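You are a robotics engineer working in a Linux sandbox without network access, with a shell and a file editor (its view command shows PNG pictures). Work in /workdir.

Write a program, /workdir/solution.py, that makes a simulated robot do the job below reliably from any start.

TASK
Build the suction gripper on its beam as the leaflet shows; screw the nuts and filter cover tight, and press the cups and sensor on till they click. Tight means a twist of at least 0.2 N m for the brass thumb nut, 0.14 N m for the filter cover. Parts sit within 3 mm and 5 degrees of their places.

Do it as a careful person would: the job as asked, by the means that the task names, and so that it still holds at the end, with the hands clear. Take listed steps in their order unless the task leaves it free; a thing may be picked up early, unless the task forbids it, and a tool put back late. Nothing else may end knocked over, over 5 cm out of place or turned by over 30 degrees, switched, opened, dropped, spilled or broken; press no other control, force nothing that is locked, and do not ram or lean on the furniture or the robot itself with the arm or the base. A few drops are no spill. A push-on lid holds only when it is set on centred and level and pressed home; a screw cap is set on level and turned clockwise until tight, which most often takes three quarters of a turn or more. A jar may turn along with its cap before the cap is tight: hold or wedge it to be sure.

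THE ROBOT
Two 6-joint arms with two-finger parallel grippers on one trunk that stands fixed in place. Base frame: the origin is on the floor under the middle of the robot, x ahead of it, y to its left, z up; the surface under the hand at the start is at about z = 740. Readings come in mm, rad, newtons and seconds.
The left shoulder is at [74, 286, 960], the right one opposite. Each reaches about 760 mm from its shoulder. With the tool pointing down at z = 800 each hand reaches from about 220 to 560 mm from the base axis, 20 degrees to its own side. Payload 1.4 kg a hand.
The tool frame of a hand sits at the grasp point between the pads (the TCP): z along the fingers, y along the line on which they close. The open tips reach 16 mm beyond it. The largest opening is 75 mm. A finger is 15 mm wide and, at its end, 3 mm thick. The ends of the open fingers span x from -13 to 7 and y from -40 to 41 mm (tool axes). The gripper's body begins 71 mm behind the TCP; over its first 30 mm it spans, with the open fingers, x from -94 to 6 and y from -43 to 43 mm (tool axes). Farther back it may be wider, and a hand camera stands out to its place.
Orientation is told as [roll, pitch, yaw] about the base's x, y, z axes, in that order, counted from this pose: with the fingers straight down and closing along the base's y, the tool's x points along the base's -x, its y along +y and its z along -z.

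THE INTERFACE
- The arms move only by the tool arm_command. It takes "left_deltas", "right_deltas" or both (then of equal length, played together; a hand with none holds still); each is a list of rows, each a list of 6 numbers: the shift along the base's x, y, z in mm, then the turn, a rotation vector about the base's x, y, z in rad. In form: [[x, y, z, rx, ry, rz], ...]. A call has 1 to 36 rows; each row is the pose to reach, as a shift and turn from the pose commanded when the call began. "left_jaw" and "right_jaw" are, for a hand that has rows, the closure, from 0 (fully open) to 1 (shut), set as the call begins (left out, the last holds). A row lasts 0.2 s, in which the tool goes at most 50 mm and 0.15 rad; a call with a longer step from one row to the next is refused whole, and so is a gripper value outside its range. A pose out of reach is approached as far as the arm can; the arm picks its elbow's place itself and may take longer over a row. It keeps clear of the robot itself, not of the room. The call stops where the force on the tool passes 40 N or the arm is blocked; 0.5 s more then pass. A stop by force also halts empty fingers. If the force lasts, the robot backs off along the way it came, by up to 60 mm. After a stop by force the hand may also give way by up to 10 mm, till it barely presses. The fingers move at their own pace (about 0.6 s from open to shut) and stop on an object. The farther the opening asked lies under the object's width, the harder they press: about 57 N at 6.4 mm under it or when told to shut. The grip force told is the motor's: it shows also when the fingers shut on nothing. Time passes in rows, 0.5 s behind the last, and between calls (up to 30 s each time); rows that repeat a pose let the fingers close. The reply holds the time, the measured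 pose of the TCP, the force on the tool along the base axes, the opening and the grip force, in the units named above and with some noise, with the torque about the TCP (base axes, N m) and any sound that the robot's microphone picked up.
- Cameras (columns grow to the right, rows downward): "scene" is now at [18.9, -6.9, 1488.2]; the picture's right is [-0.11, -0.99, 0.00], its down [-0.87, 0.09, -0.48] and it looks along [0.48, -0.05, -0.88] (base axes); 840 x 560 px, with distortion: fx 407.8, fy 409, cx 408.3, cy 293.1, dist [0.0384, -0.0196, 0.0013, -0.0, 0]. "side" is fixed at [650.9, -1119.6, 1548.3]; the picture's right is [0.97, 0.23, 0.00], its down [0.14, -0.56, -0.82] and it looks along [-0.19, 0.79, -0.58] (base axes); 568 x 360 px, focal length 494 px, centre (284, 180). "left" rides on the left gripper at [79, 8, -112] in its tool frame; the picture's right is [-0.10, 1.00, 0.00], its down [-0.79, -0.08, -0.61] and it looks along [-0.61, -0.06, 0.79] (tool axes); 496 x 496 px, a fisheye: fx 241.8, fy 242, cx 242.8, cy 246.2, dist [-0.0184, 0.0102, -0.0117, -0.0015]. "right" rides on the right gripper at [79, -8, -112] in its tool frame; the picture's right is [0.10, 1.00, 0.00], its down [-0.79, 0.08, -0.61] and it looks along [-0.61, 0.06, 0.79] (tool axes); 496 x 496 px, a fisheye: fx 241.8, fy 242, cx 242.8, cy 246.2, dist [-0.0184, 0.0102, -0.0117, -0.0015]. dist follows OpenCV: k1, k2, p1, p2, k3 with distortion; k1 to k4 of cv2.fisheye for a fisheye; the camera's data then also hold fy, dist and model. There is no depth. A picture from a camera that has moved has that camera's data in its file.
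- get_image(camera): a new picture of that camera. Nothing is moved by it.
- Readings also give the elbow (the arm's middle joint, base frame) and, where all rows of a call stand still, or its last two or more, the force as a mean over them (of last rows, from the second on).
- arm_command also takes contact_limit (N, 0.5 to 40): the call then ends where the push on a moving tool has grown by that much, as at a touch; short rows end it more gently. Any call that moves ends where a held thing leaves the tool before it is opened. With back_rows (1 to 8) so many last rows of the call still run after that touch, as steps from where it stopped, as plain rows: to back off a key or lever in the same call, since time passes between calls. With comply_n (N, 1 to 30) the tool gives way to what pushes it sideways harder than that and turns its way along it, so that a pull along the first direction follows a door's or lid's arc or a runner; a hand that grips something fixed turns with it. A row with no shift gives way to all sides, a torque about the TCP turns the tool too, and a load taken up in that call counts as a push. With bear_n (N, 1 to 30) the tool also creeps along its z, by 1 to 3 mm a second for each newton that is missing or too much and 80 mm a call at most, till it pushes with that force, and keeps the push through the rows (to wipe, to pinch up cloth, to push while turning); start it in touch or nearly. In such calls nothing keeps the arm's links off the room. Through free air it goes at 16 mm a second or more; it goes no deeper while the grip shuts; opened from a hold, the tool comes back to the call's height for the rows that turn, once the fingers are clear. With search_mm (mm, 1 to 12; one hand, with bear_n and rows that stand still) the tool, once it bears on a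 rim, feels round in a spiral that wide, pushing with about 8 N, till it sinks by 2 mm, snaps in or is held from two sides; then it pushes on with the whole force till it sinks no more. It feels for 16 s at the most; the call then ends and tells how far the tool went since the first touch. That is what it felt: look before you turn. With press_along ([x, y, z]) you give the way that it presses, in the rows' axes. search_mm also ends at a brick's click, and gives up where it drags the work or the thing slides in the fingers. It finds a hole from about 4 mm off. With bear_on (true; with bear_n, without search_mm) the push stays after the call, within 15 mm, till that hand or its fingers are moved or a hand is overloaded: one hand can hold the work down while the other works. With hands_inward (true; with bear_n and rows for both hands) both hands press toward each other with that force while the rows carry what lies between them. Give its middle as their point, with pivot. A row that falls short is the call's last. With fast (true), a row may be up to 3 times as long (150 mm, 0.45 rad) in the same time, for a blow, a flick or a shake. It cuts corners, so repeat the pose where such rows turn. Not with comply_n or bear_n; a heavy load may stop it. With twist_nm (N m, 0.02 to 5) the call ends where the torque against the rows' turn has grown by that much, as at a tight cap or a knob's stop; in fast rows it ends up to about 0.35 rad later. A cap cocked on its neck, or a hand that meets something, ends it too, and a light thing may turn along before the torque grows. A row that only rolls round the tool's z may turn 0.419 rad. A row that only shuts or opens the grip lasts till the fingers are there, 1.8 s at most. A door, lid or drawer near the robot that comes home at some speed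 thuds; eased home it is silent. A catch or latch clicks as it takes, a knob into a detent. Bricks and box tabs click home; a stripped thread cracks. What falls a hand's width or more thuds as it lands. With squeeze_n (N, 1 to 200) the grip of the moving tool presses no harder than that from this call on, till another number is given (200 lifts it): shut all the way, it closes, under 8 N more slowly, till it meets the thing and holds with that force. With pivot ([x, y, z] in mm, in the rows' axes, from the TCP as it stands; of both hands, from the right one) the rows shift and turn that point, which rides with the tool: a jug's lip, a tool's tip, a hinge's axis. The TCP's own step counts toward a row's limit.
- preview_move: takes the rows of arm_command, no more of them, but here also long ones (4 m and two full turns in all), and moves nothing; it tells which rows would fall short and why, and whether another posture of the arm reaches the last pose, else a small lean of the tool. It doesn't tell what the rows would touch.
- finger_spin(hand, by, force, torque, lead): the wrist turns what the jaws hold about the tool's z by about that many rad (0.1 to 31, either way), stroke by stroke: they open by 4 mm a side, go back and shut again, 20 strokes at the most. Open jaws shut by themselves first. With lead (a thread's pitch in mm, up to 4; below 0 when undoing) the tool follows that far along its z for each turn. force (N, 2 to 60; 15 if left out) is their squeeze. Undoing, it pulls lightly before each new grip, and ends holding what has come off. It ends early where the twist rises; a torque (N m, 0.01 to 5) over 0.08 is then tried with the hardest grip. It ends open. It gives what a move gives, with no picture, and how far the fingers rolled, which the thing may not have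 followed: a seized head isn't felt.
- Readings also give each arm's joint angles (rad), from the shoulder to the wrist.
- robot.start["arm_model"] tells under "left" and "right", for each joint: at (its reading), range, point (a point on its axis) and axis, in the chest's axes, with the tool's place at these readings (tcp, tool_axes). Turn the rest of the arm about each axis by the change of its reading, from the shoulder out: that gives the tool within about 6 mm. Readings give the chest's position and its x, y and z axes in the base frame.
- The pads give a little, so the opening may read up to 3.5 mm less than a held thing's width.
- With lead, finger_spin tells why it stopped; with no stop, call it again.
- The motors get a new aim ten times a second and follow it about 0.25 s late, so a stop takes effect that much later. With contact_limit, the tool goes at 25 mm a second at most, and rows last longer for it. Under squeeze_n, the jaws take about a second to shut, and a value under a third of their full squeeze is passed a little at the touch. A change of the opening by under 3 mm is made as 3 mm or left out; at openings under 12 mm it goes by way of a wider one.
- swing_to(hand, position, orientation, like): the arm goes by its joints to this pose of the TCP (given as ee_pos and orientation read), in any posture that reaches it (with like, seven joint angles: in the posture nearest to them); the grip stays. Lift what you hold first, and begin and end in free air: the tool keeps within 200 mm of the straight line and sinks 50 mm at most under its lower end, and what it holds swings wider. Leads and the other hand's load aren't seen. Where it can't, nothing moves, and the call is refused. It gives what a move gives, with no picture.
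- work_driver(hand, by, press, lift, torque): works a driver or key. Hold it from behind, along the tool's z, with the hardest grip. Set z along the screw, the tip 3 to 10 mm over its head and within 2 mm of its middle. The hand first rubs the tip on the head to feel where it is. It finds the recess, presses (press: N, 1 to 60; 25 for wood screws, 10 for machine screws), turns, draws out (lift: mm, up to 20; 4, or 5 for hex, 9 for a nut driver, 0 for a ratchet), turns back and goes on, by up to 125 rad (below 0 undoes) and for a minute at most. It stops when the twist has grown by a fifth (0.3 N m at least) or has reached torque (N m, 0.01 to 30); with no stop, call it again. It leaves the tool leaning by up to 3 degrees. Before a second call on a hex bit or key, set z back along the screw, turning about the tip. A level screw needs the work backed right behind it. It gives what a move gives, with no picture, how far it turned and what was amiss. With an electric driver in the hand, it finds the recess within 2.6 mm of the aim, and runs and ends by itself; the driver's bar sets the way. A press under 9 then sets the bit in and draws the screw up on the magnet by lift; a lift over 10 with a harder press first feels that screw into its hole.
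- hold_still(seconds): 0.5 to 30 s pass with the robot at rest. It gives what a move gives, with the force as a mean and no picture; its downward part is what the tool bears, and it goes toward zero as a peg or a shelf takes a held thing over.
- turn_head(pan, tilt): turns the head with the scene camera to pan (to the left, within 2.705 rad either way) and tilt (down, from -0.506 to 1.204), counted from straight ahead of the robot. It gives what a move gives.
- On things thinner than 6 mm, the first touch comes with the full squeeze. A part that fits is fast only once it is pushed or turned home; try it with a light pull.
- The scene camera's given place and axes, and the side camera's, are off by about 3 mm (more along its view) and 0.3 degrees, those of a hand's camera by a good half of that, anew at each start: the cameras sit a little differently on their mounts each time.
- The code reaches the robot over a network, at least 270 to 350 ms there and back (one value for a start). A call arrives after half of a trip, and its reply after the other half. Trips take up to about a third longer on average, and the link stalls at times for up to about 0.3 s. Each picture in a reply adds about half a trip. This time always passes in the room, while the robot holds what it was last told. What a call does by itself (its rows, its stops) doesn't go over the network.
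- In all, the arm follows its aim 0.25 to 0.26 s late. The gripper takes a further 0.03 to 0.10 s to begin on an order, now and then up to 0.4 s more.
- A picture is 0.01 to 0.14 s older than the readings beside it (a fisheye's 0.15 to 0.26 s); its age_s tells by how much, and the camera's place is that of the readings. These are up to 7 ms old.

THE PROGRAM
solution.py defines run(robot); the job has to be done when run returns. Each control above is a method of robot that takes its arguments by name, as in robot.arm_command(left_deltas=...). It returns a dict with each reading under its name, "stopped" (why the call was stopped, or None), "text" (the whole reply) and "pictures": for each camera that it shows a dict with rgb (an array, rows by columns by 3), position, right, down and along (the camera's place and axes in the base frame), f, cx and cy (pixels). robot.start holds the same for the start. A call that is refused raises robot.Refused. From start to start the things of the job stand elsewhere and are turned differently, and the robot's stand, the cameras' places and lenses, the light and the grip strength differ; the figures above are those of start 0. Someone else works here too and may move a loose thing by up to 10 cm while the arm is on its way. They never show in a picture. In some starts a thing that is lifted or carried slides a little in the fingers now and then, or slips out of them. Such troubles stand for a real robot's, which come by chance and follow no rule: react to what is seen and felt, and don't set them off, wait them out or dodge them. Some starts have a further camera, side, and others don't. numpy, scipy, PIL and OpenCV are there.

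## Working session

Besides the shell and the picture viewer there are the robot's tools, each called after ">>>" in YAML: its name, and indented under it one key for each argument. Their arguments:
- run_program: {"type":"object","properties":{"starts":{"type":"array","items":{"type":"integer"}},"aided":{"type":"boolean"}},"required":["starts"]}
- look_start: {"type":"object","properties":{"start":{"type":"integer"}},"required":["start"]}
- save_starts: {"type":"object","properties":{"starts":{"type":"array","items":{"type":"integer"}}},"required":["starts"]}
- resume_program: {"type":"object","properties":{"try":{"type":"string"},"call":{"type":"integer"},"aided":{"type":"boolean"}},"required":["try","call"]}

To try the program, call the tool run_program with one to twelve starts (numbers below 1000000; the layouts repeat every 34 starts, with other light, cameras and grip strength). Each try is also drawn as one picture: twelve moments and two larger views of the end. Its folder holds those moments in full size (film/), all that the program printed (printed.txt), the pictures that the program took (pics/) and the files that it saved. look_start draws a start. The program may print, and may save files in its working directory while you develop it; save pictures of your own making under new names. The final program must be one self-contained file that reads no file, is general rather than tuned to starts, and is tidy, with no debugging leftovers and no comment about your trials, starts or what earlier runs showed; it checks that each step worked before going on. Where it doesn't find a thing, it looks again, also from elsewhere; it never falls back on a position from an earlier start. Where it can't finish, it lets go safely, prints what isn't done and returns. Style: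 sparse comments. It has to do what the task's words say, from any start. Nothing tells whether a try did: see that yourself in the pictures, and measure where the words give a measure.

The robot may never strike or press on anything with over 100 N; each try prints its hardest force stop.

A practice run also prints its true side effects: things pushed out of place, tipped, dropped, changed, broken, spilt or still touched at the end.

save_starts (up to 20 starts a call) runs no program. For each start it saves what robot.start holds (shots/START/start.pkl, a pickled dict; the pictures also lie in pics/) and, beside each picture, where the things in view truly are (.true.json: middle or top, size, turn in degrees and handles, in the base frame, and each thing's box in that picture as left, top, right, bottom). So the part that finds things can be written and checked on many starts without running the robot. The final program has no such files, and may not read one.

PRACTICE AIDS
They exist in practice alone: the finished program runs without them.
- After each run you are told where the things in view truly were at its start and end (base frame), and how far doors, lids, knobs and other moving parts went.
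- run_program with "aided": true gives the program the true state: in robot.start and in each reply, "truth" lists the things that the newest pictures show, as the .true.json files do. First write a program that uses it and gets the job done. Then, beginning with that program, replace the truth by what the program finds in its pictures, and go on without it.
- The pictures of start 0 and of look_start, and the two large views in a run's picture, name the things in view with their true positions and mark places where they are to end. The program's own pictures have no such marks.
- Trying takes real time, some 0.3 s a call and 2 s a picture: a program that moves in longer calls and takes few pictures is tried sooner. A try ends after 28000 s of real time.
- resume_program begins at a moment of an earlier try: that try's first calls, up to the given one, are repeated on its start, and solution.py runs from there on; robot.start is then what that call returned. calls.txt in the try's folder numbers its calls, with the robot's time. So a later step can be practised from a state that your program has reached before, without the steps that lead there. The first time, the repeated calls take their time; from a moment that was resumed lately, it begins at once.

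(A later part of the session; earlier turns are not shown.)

```bash
cd /workdir; wc -l src/*; cat src/60_job.py
```

```text
   185 src/00_geom.py
   406 src/10_vision.py
    96 src/20_models.py
   417 src/30_arm.py
   273 src/40_world.py
   342 src/50_plan.py
   668 src/60_job.py
  2387 total


# ---------------------------------------------------------------- the job

SQUEEZE = {"cross arm": 200, "nut": 30, "cup": 200, "filter": 15, "cover": 25, "sensor": 30}
CUP_HOLD = 20.5     # opening that holds a cup without closing its bore
# Height over the seat on top of the pin, the drop that tells it has entered, the push and the turns to feel with.
Feel = namedtuple("Feel", "rise drop force angles")
FEEL = {
    "cross arm": Feel(STUD_TOP - BEAM_TOP, 5.0, 3, (0.2, -0.2, 0.1, 0)),
    "nut": Feel(12.5, 3.0, 3, (0.2, -0.15, 0.2, 0)),
    "cup": Feel(NIPPLE_TOP - NIPPLE_FOOT, 2.6, 0, ()),
    "filter": Feel(FILTER_PIN - FILTER_SEAT, 2.5, 3, (0.15, -0.15, 0)),
    "cover": Feel(FILTER_SEAT - COVER_SEAT, -1.5, 3, (0.2, -0.2, 0)),
    "sensor": Feel(SENSOR_PIN - BEAM_TOP, 3.0, 3, (0.07, -0.07, 0.04, 0)),
}
LOOSE_HEIGHT = {"cross arm": 2, "nut": 9, "cup": 4.5, "filter": 2.5, "cover": 9, "sensor": 7}   # when just set on
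TIGHT = {"nut": 0.2, "cover": 0.14}


class Search:
    """Where a hole may lie from where it is seen, along and across the hand's heading; each miss narrows it."""

    STEP = 0.125
    OFFSETS = np.stack(np.meshgrid(np.arange(-5, 5.1, STEP), np.arange(-3, 3.1, STEP), indexing="ij"), -1)

    def __init__(self, middle, spread, reach):
        self.odds, self.reach = (1 + norm((self.OFFSETS - middle) / spread, axis=-1)**2 / 4)**-3, reach

    def aim(self):
        return self.OFFSETS[lowest_index(-cv2.GaussianBlur(self.odds, (0, 0), 0.7 * self.reach / self.STEP))]

    def miss(self, offset):
        self.odds *= 1 - 0.85 * np.exp(-(norm(self.OFFSETS - offset, axis=-1) / self.reach)**4)


class Job:
    def __init__(self, robot):
        self.robot, self.arms, self.world = robot, [Arm(robot, name) for name in SIDE], None
        self.unparked, self.active = list(self.arms), None
        self.held = self.hold = self.hold_doubt = self.handle = None
        self.bias, self.sought, self.last_seen = {}, 0, None

    # ---- moving

    def park(self, arm):
        target = tool_pose((270, -330 * SIDE[arm.name], 980), 0, 0.1)
        if self.world is None:
            arm.glide(target)
        else:
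            self.fly(arm, target)
        self.unparked.remove(arm)

    def travel(self, arm, target, opening=None):
        for other in [other for other in self.unparked if other is not arm]:
            self.park(other)
        self.unparked, self.active = [arm], arm
        self.fly(arm, target, opening)

    def fly(self, arm, target, opening=None):
        """Lifts the hand, swings it over whatever lies between and lowers it to the target."""
        start, centre, relief = arm.tool, shoulder(arm.name), Relief(self.world)
        cloud = hand_cloud(arm.name, round(max(arm.opening, opening or 0)))
        if self.held:
            cloud = np.vstack([cloud, apply(self.hold, self.held.shape.edges(UP)[0])])
        a, b = (bearing(T[:3, 3] - centre) for T in (start, target))
        A, B, step = turned(start, -a, centre), turned(target, -b, centre), gap(start, target)
        turn = yaw_of(B) - yaw_of(A)
        shares = np.linspace(0, 1, int(max(norm(step[:3]) / 25, norm(step[3:]) / 0.1, abs(turn) / 0.1)) + 2)
        path = np.array([self.reachable(arm, turned(blend(A, B, t, turn), a + t * (b - a), centre), cloud) for t in shares])
        need = maximum_filter1d(path[:, 2, 3] + 16 - relief.headroom(path, cloud), 5)
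        need = np.minimum(np.maximum.accumulate(need), np.maximum.accumulate(need[::-1])[::-1])
        path = [self.reachable(arm, raised(T, max(z - T[2, 3], 0)), cloud) for T, z in zip(path, need)]
        if path[0][2, 3] > start[2, 3] + 8:
            arm.glide(raised(start, min(25, path[0][2, 3] - start[2, 3])), path[0], speed=110, free=False)
        if path[-1][2, 3] > target[2, 3] + 8:
            arm.glide(*path[1:], opening=opening)
            arm.glide(target, speed=110)
        else:
            arm.glide(*path[1:-1], target, opening=opening)

    def reachable(self, arm, T, cloud):
        """The pose, moved off the wall and toward or from the shoulder as far as it has to be."""
        T = shifted(T, [0, min(self.world.wall - 12 - apply(T, cloud)[:, 1].max(), 0), 0])
        way = unit((T[:3, 3] - shoulder(arm.name)) * [1, 1, 0])
        shifts = np.arange(0, 150, 3).repeat(2) * np.tile([-1, 1], 50)
        poses = shifted(np.tile(T, (len(shifts), 1, 1)), np.outer(shifts, way))
        return poses[np.minimum(arm.slack(poses), 0.12).argmax()]

    def rise(self, arm, height, opening=None):
        cloud = hand_cloud(arm.name, round(arm.opening))
        arm.glide(raised(arm.tool, height / 2), self.reachable(arm, raised(arm.tool, height), cloud),
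                  speed=60, opening=opening, free=False)

    # ---- looking

    def follow(self):
        if self.held:
            self.held.T = self.active.tool @ self.hold

    def look(self, arm):
        view = arm.picture()
        view.balance(self.world.beam.p)
        self.follow()
        C0 = view.C
        marks = self.world.marks
        view.score = arm.calibrate(view, marks, self.world.bodies(*marks) + [self.held] * bool(self.held))
        note('look', arm.name, view.score, deg(gap(C0, view.C)))
        self.follow()
        return view

    def find_beam(self):
        score, beam = find_beam(View(self.robot.start["pictures"]["scene"]))
        for pan in (0.0, -0.3, 0.3):
            if score > 0.45:
                break
            for arm in list(self.unparked):
                self.park(arm)
            self.robot.turn_head(pan=pan, tilt=1.0)
            score, beam = find_beam(View(self.robot.get_image(camera="scene")["pictures"]["scene"]))
        note('beam', score, beam and beam.p)
        if score < 0.35:
            raise Trouble("the beam was not found")
        return beam

    def survey(self, shift=0.0):
        """Pictures of the whole table from both hands."""
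        views, beam = [], self.world.beam.p
        for arm in sorted(self.arms, key=lambda arm: arm not in self.unparked):
            side = -SIDE[arm.name]
            stations = [(-150, 170, 960, -0.2, 5), (-190, 310, 940, 0, -8), (-190, 80, 940, -0.3, -8), (-50, 170, 900, -0.9, 25),
                        (-40, 170, 900, 0.6, 25), (10, 310, 920, 0, 12), (0, 90, 910, -0.4, 15)]
            for x, y, z, heading, lean in stations:
                poses = [tool_pose((beam[0] + x, beam[1] + side * y, z), side * (heading + shift), rad(more))
                         for more in range(lean, 50, 3)]
                self.travel(arm, next((T for T in poses if arm.slack(T) > 0.3), max(poses, key=arm.slack)), 75)
                view = self.look(arm)
                snap('survey', view, [self.world.beam])
                view = view if view.score else self.look(arm)
                if view.score:
                    views.append(view)
        if len(views) < 4:
            raise Trouble("the hands' cameras do not find the beam")
        return views

    def begin(self):
        beam = self.find_beam()
        for arm in self.arms:
            score, seat = arm.seat_camera(View(self.robot.start["pictures"][arm.name]))
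            note('seat', arm.name, score)
            arm.seat = seat if score > 0.35 else arm.seat
        if self.arms[0] in self.unparked:
            self.park(self.arms[0])
        self.world = World(beam)
        views = self.survey()
        self.world.map_table(views)
        self.world.search(views)

    def inspect(self, point):
        """Close pictures of a place from three sides."""
        relief, views = Relief(self.world), []
        point = np.r_[point[:2], TABLE + 125]
        tables = [(rate(arm, relief, point, HEADINGS, 75) + 0.5 * (arm is not self.active), arm) for arm in self.arms]
        costs, arm = min(tables, key=lambda table: table[0].min())
        while not np.isfinite(costs.min()) and point[0] > 200:
            point = point - [25, 0, 0]
            costs = rate(arm, relief, point, HEADINGS, 75)
        costs = costs + 2 * lean_cost(LEANS + rad(18))
        for _ in range(3):
            i, k = lowest_index(costs)
            if np.isfinite(costs[i, k]):
                self.travel(arm, grasp_pose(point, HEADINGS[i], LEANS[k]), 75)
                views.append(self.look(arm))
                snap('inspect', views[-1], self.world.loose + self.world.fitted, self.world.bodies())
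            costs = costs + 10 * np.exp(-(wrap(HEADINGS - HEADINGS[i]) / rad(40))**2)[:, None]
        return views

    def find_missing(self, kind):
        """Looks for lost parts: where one was last seen, then all over the table."""
        def lost():
            return sum(map(self.world.missing, NEEDED))

        if lost() > self.sought or self.world.missing(kind):
            if self.last_seen is not None:
                self.world.search(self.inspect(self.last_seen))
            for shift in (0.3, -0.3):
                if lost() > self.sought or self.world.missing(kind):
                    self.world.search(self.survey(shift))
        self.sought, self.last_seen = lost(), None

    def refit(self, arm, view, part):
        """Fits a loose part anew in a view. Returns whether it is still there."""
        S = np.diag([part.doubt, part.doubt, 0.1] + [1e-4 if part.upright else 0.03] * 2
                    + [1e-4 if part.upright and part.kind in ROUND else 0.03 * part.doubt])**2
        S[:3, :3] += arm.doubt_at(view, part.centre)
        others = self.world.around(part)
        fit = view.fit([part], others, S, (6, 4, 3, 2, 2), part.centre)
        if fit.score < 0.55:
            S[:2, :2] += 25 * np.eye(2)
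            wide = view.fit([part], others, S, (14, 10, 6, 4, 3, 2, 2), part.centre)
            fit = wide if wide.score > fit.score + 0.12 else fit
        note('  refit', part.kind, fit.score, int(fit.count), deg(fit.x), part.centre)
        snap('refit', view, [part.moved(fit.D)], others)
        if self.world.absent(view, part, fit):
            return False
        if fit.score > 0.25 and fit.count > 15:
            part.T, part.doubt = fit.D @ part.T, min(part.doubt, 0.8)
        return True

    def lose(self, part, view):
        self.world.loose.remove(part)
        self.last_seen = part.centre
        for found in self.world.search([view]):
            found.doubt = 3.0
        raise Trouble(f"the {part.kind} is not where it was")

    def sight(self, arm, seat=None):
        """Measures how the held part sits in the fingers, and where a cup's pin is."""
        view, part = self.look(arm), self.held
        others, R, across = self.world.around(part), np.kron(np.eye(2), arm.tool[:3, :3]), arm.tool[:3, 1]
        slips = np.array([np.r_[0.7 * UP, 0, 0, 0], np.r_[0.3 * across, 0, 0, 0], np.r_[0, 0, 0, 0.012 * across]])
        S = R @ self.hold_doubt @ R.T + slips.T @ slips + np.diag([0.08] * 3 + [0.003] * 3)**2
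        fit = view.fit([part], others, S, (5, 3, 3, 2), part.centre)
        note('  held', part.kind, fit.score, int(fit.count), deg(fit.x), arm.opening)
        if fit.score < 0.55:
            wide = S + np.diag([1.5] * 3 + [0.02] * 3)**2 + (slips.T * [20, 1, 200]) @ slips
            starts = [np.r_[0, 0, dz, turn * across] for dz in (0, -4, 4) for turn in (0, -0.15, 0.15)]
            slid = max((view.fit([part], others, wide, (10, 7, 5, 3, 3, 2), part.centre, x) for x in starts), key=lambda f: f.score)
            note('  slid?', slid.score, int(slid.count), deg(slid.x))
            if slid.score > max(fit.score + 0.15, 0.45):
                fit, S = slid, wide
        snap('held', view, [part.moved(fit.D)], others)
        if self.world.absent(view, part, fit):
            self.held, self.last_seen = None, part.centre if arm.slip is None else arm.slip
            raise Trouble(f"the {part.kind} is not in the fingers")
        if fit.score > 0.25:
            part.T, S = fit.D @ part.T, np.linalg.inv(np.linalg.inv(S) + fit.info)
        self.hold, self.hold_doubt, arm.slip = inv(arm.tool) @ part.T, R.T @ S @ R, None
        if seat is not None and seat.kind == "cup":
            pin, ray = Body(PIN, pose(None, seat.home[:3, 3])), unit(seat.home[:3, 3] - view.eye)
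            pin_fit = max((view.fit([pin], [part], [1.0] * 3 + [1e-4] * 3, (4, 3, 3), start=np.r_[side * across, 0, 0, 0])
                           for side in (0, -1.5, 1.5)), key=lambda f: f.score)
            note('  pin', pin_fit.score, int(pin_fit.count), pin_fit.x[:3] @ rz(yaw_of(arm.tool)))
            shift = pin_fit.x[:3] - ray * (ray @ pin_fit.x[:3])
            seat.T = shifted(seat.home, shift * (pin_fit.score > 0.55 and pin_fit.count > 8))

    def measure(self, arm, seat):
        """Fits a part that was set on its seat. Returns its height over the seat, or None where it isn't there."""
        view, others = self.look(arm), self.world.around(seat)
        spread = [0.6, 0.6, 3, 0.04, 0.04, 1e-4 if seat.kind in ROUND else 0.03]
        if seat.kind == "cross arm":
            spread[3:5] = 0.02, 0.02
        starts = [np.r_[0, 0, dz, 0, 0, 0] for dz in (0, -3, 3)]
        fit = max((view.fit([seat], others, spread, (5, 3, 2, 2), start=x) for x in starts), key=lambda f: f.score)
        snap('measure', view, [seat.moved(fit.D)], others)
        note('  measure', seat.kind, fit.score, int(fit.count), deg(gap(seat.home, fit.D @ seat.T)))
        if self.world.absent(view, seat, fit):
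            return None
        seat.T = fit.D @ seat.T if fit.score > 0.2 else seat.T
        return seat.p[2] - seat.home[2, 3]

    # ---- handling

    def pick(self, move):
        part, arm, handle = move.part, move.hold.arm, move.hold.handle

        def grasp():
            point, headings = closings(part, handle)
            return grasp_pose(point, headings[abs(wrap(headings - move.heading)).argmin()], move.lean)

        def in_sight(height):
            eye = (raised(grasp(), height) @ arm.mount)[:3, 3]
            return np.mean(cast([part] + self.world.around(part), eye, unit(inner - eye))[2] == 0)

        inner = apply(part.T, part.shape.centre + 0.7 * (part.shape.hull - part.shape.centre))
        heights = [h for h in (45, 65, 85, 105) if h == 45 or arm.slack(raised(grasp(), h)) > 0.06]
        over = max(heights, key=lambda h: min(in_sight(h), 0.75))
        cloud = hand_cloud(arm.name, round(move.hold.opening))
        self.travel(arm, self.reachable(arm, raised(grasp(), over), cloud), move.hold.opening)
        for height in (13, 0):
            view, before = self.look(arm), part.centre
            if not self.refit(arm, view, part):
                self.lose(part, view)
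            if self.world.recheck(view, part.centre, part):
                self.last_seen = part.centre
                self.world.search([view])
                raise Trouble("a part nearby has been moved")
            if norm(part.centre - before) > 4 and Relief(self.world, part).clearance(grasp()[None], cloud)[0] < 1.5:
< truncated lines 298-364 >
...    self.lose(part, view)
        part.doubt = 2.5

    def goal(self, move, height, offset=(0, 0)):
        """The tool's pose that has the held part over its seat, offset along and across the heading."""
        seat, grip = move.seat, inv(self.hold)
        if seat.kind in ROUND:
            S = pose(rz(move.end_heading - yaw_of(grip)), seat.p)
        else:
            S = min((seat.T @ pose(rz(turn)) for turn in (0, np.pi)), key=lambda S: abs(wrap(yaw_of(S @ grip) - move.end_heading)))
        return shifted(S @ grip, rz(move.end_heading) @ [*offset, height])

    @property
    def foot(self):
        return apply(self.active.tool, self.hold[:3, 3])

    def standing(self, move):
        """The held part's foot from its seat: along the heading, across it and up."""
        return (self.foot - move.seat.p) @ rz(move.end_heading)

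    def tap(self, move, offset):
        """Lowers a cup on its pin by the shoulder alone. Returns where it came down, or None if it went on."""
        arm, feel = move.hold.arm, FEEL["cup"]
        slant = arm.slant(self.foot)
        stray = slant @ rz(move.end_heading)[:2, :2]
        for _ in range(3):
            hover = self.goal(move, feel.rise + 2.5, offset + 3 * stray)
            arm.settle(hover, (0.25, 0.25, 1.2, 0.025), self.hold[:3, 3], 5, slant)
            self.sight(arm, move.seat)
            *over, height = self.standing(move)
            tried = over - stray * (height - feel.rise + 0.5)
            if norm(tried - offset) < 0.4:
                break
        note('hover', offset, tried, self.standing(move), np.degrees(self.held.T[:3, 2] @ rz(move.end_heading))[:2], true_of(self.held))
        arm.send(arm.dip_commands(self.foot, height - feel.rise + 5.5))
        note('dipped', self.standing(move), arm.force @ rz(move.end_heading))
        self.sight(arm, move.seat)
        *over, height = self.standing(move)
        note('TAP', offset, tried, self.standing(move), np.degrees(self.held.T[:3, 2] @ rz(move.end_heading))[:2], true_of(self.held))
        if height < feel.rise - feel.drop and norm(over) < 3:
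            return None
        self.lift_off(move)
        return tried

    def lift_off(self, move):
        arm = move.hold.arm
        for _ in range(3):
            short = FEEL[move.seat.kind].rise + 2.5 - self.standing(move)[2]
            if short > 1:
                arm.send(arm.dip_commands(self.foot, -short))
        arm.relax()

    def twirl(self, move, offset):
        """Works the held part onto its pin. Returns where it came down, or None if it went on."""
        arm, kind, feel = move.hold.arm, move.seat.kind, FEEL[move.seat.kind]
        arm.glide(self.goal(move, feel.rise + 3.2, offset), speed=40)
        for again in (True, False):
            arm.settle(self.goal(move, feel.rise + 1.8, offset + [0.4, 0]), (0.4, 0.35, 0.8, 0.02), self.hold[:3, 3], 5)
            if again:
                self.sight(arm)
        note('hover', offset, self.standing(move), np.degrees(self.held.T[:3, 2] @ rz(move.end_heading))[:2], true_of(self.held))
        arm.twirl(self.goal(move, feel.rise, offset), self.foot, 2.3, feel.force, feel.angles)
        note('twirl', kind, self.standing(move), arm.force @ rz(move.end_heading), arm.opening)
        entered = self.standing(move)[2] < feel.rise - feel.drop
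        if entered and kind in ("cross arm", "filter", "sensor"):
            for height, force in ((9, 4), (0, 4), (0, 7), (0, 12))[kind != "cross arm":]:
                if force < 10 or self.standing(move)[2] > LOOSE_HEIGHT[kind]:
                    arm.push(self.goal(move, height), self.foot, force)
                note('push', self.standing(move), arm.force @ rz(move.end_heading))
            entered = self.standing(move)[2] < LOOSE_HEIGHT[kind] + 1.5
        if entered:
            return None
        self.rise(arm, max(feel.rise + 4 - self.standing(move)[2], 4))
        return offset

    def insert(self, move):
        """Feels the held part onto its pin and lets it go there."""
        arm, seat, kind = move.hold.arm, move.seat, move.seat.kind
        seat.T, snaps, clear = seat.home, arm.snaps, 29 if kind == "cover" else FEEL[kind].rise
        self.travel(arm, self.goal(move, clear + 14))
        self.sight(arm, seat)
        if kind in ("cover", "cup"):
            arm.glide(self.goal(move, clear + 4.5, (0.8, 0)), speed=40)
            self.sight(arm, seat)
        if kind == "cover":
            arm.settle(self.goal(move, clear + 3), (0.8, 0.8, 1.5, 0.02), self.hold[:3, 3])
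        bias = self.bias.setdefault((arm.name, kind), np.array([0.6 * (kind != "cup"), 0]))
        search = Search(bias, (0.9, 0.35), 0.6) if kind == "cup" else Search(bias, (1.6, 0.8), 1.4)
        for _ in range(14 if kind == "cup" else 10):
            offset = search.aim()
            missed = self.tap(move, offset) if kind == "cup" else self.twirl(move, offset)
            if missed is None:
                break
            search.miss(missed)
        else:
            raise Trouble(f"the {kind} does not find its pin")
        bias += 0.4 * (offset - bias)
        probe_note(self, move)
        clicked = kind == "sensor" and (arm.snaps > snaps or arm.snap_down(self.foot))
        self.release(arm, self.handle.width + 12)
        seat.T, seat.filled = raised(seat.home, {"nut": 6, "cover": 6, "cup": 1.5, "sensor": 3 * (not clicked)}.get(kind, 0)), True
        self.rise(arm, 32)
        height = self.measure(arm, seat)
        if height is None or height > LOOSE_HEIGHT[kind] or tilt_of(seat.T) > (0.06 if kind == "cross arm" else 0.2):
            self.examine(seat)
        if clicked or kind in ("cross arm", "filter"):
            seat.T, seat.fast = seat.home, True

    def examine(self, seat):
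        """Looks at a doubtful part from all sides, and counts it loose or lost unless it sits on its seat."""
        views, others, tried = self.inspect(seat.p), self.world.around(seat), []
        for height in (0, 4, 8, FEEL[seat.kind].rise):
            part = Part(seat.kind, raised(seat.home, height))
            spread = [1.0, 1.0, 2.0, 0.05, 0.05, 1e-4 if seat.kind in ROUND else 0.04]
            locate(views, part, others, spread, (5, 3, 2))
            tried.append((locate(views, part, others, spread, (3, 2)), part))
        score, part = max(tried, key=lambda t: t[0])
        off = gap(seat.home, part.T)
        note('examine', seat.kind, score, deg(off))
        if score > 0.35 and off[2] < LOOSE_HEIGHT[seat.kind] and norm(off[:2]) < 2.5 and tilt_of(part.T) < 0.17:
            seat.T = part.T
            return
        seat.filled, seat.T, self.last_seen = False, seat.home, seat.p
        if score > 0.35:
            self.world.loose.append(part)
        else:
            self.world.search(views)
        raise Trouble(f"the {seat.kind} does not sit on its seat")

    def screw(self, seat):
        handle = HANDLES[seat.kind][0]
        opening, home = handle.width + 13, seat.home[:3, 3]
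        arm, lean, first, last = Planner(self.world, self.arms).sweep(seat, opening)
        sweep, middle, feed = first - last, (first + last) / 2, (1.0 if seat.kind == "nut" else 1.6) / (2 * np.pi)
        note('screw', seat.kind, arm.name, np.degrees([lean, first, last]))

        def at(heading):
            return grasp_pose(home + UP * (height + handle.point[2]), heading, lean)

        def turn(to, opening, wait, force=0.0, **options):
            heading = middle + wrap(yaw_of(arm.tool) - middle)
            reply = arm.stroke(at(heading), home, to - heading, opening, wait, force, **options)
            return reply["stopped"], wrap(yaw_of(arm.tool) - middle) + middle - heading

        def measured():
            arm.grip(opening, 3)
            found = self.measure(arm, seat)
            if found is None:
                self.rise(arm, 35)
                self.examine(seat)
            return np.clip(seat.p[2] - home[2], 0, 9)

        height, budget = np.clip(seat.p[2] - home[2], 0, 9), 12 * 2 * np.pi
        self.travel(arm, raised(at(first), 35), opening)
        height = measured()
        arm.glide(at(first), speed=50)
        arm.settle(at(first), point=GRIP)
        unseen = 0.0
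        while budget > 0:
            stopped, angle = turn(last, 0, 5, 3 * (height > 4.5), squeeze_n=20, twist_nm=0.15)
            note('stroke', np.degrees(angle), (apply(arm.tool, GRIP) - home) @ rz(middle), arm.force, arm.twist_about(home), arm.opening, height)
            budget, unseen, height = budget - sweep, unseen - angle, max(height + feed * angle, 0)
            if stopped or unseen > (2.5 if height > 4.5 else 7):
                arm.relax()
                height, unseen = measured(), 0.0
            if stopped and height > 2.5:
                turn(middle, opening, 1)
                turn(first, 0, 5, squeeze_n=20)
            elif stopped:
                turn(min(middle + rad(25), first), opening, 1)
                arm.settle(at(yaw_of(arm.tool)), (0.7, 0.7, 1, 0.03), GRIP)
                seat.fast = self.tighten(arm, home, 1.5 * TIGHT[seat.kind] + 0.13 + 0.15 * np.sin(abs(lean)))
                arm.relax()
                if seat.fast:
                    break
            turn(first, opening, 3)
        arm.grip(opening, 3)
        self.rise(arm, 32)
        height = self.measure(arm, seat)
        seat.fast = seat.fast and height is not None and height < 2.5
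        if not seat.fast:
            self.examine(seat)
            raise Trouble(f"the {seat.kind} is not tight")
        seat.T = seat.home

    @staticmethod
    def tighten(arm, centre, torque):
        """Turns in small steps with the hardest grip. Returns whether the torque was reached."""
        arm.grip(0, 6, squeeze_n=200)
        start, twists = arm.tool, [0]
        for angle in rad(np.arange(4, 49, 4)):
            reply = arm.send(arm.commands_for([turned(start, -angle, centre)])[0] * 4)
            twists.append(arm.twist_about(centre))
            note('  tighten', np.degrees([angle, yaw_of(arm.tool) - yaw_of(start)]), twists[-1], arm.force, arm.opening)
            if reply["stopped"] or np.mean(twists[-2:]) > torque or twists[-1] > torque + 0.1:
                return not reply["stopped"]
        return False

    def press(self, seat):
        """Presses a part home with the shut fingers."""
        top = seat.shape.hull[:, 2].max()
        arm, heading, lean = Planner(self.world, self.arms).stance(seat.home[:3, 3] + UP * top, 0, TIP, seat)
        note('press', seat.kind, arm.name, np.degrees([heading, lean]))

        ahead = np.interp(lean, rad([0, 10, 30, 50]), [-4, -3.5, -1.5, 2]) if seat.kind == "cup" else 0

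        def above(height):
            point = np.r_[seat.home[:2, 3], seat.p[2] + top + height] + rz(heading)[:, 0] * ahead
            return grasp_pose(point, heading, lean, TIP)

        self.travel(arm, above(18))
        arm.grip(0, 4, squeeze_n=10)
        self.look(arm)
        arm.glide(above(3), speed=40)
        arm.settle(above(2), (0.8, 0.6, 1, 0.03), TIP)
        note('above', (apply(arm.tool, TIP) - seat.home[:3, 3]) @ rz(heading), seat.p[2] - seat.home[2, 3])
        arm.send(arm.dip_commands(apply(arm.tool, TIP), 3))
        note('touch', (apply(arm.tool, TIP) - seat.home[:3, 3]) @ rz(heading))
        seat.fast = arm.snap_down(apply(arm.tool, TIP))
        self.rise(arm, 20)
        arm.grip(50, 3)
        seat.T = seat.home
        height = self.measure(arm, seat)
        note('pressed', seat.fast, height, true_of(seat))
        if not seat.fast or height is None:
            seat.fast = False
            self.examine(seat)
            raise Trouble(f"the {seat.kind} did not click")
        seat.T = seat.home

    # ---- the whole

    def step(self, kind):
        """Does the next thing toward fitting all parts of a kind."""
        for seat in self.world.fitted:
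            if not seat.fast and seat.kind in TIGHT:
                return self.screw(seat)
            if not seat.fast and seat.kind in ("cup", "sensor"):
                return self.press(seat)
        self.find_missing(kind)
        if not any(part.kind == kind for part in self.world.loose):
            raise Trouble(f"no {kind} was found")
        move = Planner(self.world, self.arms).next_move(kind)
        if move.part is None:
            self.world.loose = [part for part in self.world.loose if part.kind != kind]
            raise Trouble(f"no {kind} can be reached")
        note('=====', describe(move))
        self.pick(move)
        return self.put(move) if move.seat is None else self.insert(move)

    def recover(self):
        """Lifts the hand clear and sets down what it still holds."""
        arm = self.active
        arm.unsettle(0.08)
        arm.relax()
        try:
            self.rise(arm, 30)
        except Trouble:
            self.last_seen, self.held = arm.tool[:3, 3], None
            arm.grip(min(arm.opening + 12, 75))
            self.rise(arm, 30)
        if self.held:
            self.sight(arm)
            move = Planner(self.world, self.arms).unloading(arm, self.held, self.handle)
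            if move.part is None:
                raise Trouble(f"no place for the {self.held.kind}")
            note('===== unload', describe(move))
            self.put(move)

    def build(self):
        self.begin()
        for kind in NEEDED:
            setbacks, steps, shaken = 0, 0, False
            while shaken or not all(seat.fast for seat in self.world.seats if seat.kind == kind):
                checkpoint(self, shaken)
                try:
                    steps += 1
                    if shaken:
                        self.recover()
                    else:
                        self.step(kind)
                    shaken = False
                except (Trouble, self.robot.Refused) as trouble:
                    note('TROUBLE', repr(trouble))
                    setbacks, shaken = setbacks + 1, True
                    if setbacks > 8 + 2 * NEEDED[kind]:
                        raise Trouble(str(trouble))
                if steps > 40 + 12 * NEEDED[kind]:
                    raise Trouble(f"the {kind} takes too many tries")

    def withdraw(self):
        """Lets go of anything held, low over the table, and takes the hands away."""
        for _ in range(3):
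            try:
                if self.held:
                    self.recover()
                for arm in list(self.unparked):
                    self.park(arm)
                return
            except (Trouble, self.robot.Refused):
                continue


def run(robot):
    robot = tap(robot)
    job = Job(robot)
    job = restored(job)
    try:
        job.build()
    except (Trouble, robot.Refused) as trouble:
        print("Stopped:", trouble)
    job.withdraw()
    left = [seat.kind for seat in job.world.seats if not seat.fast] if job.world else list(NEEDED)
    print("Not done: " + ", ".join(left) if left else "The suction gripper is built.")
```

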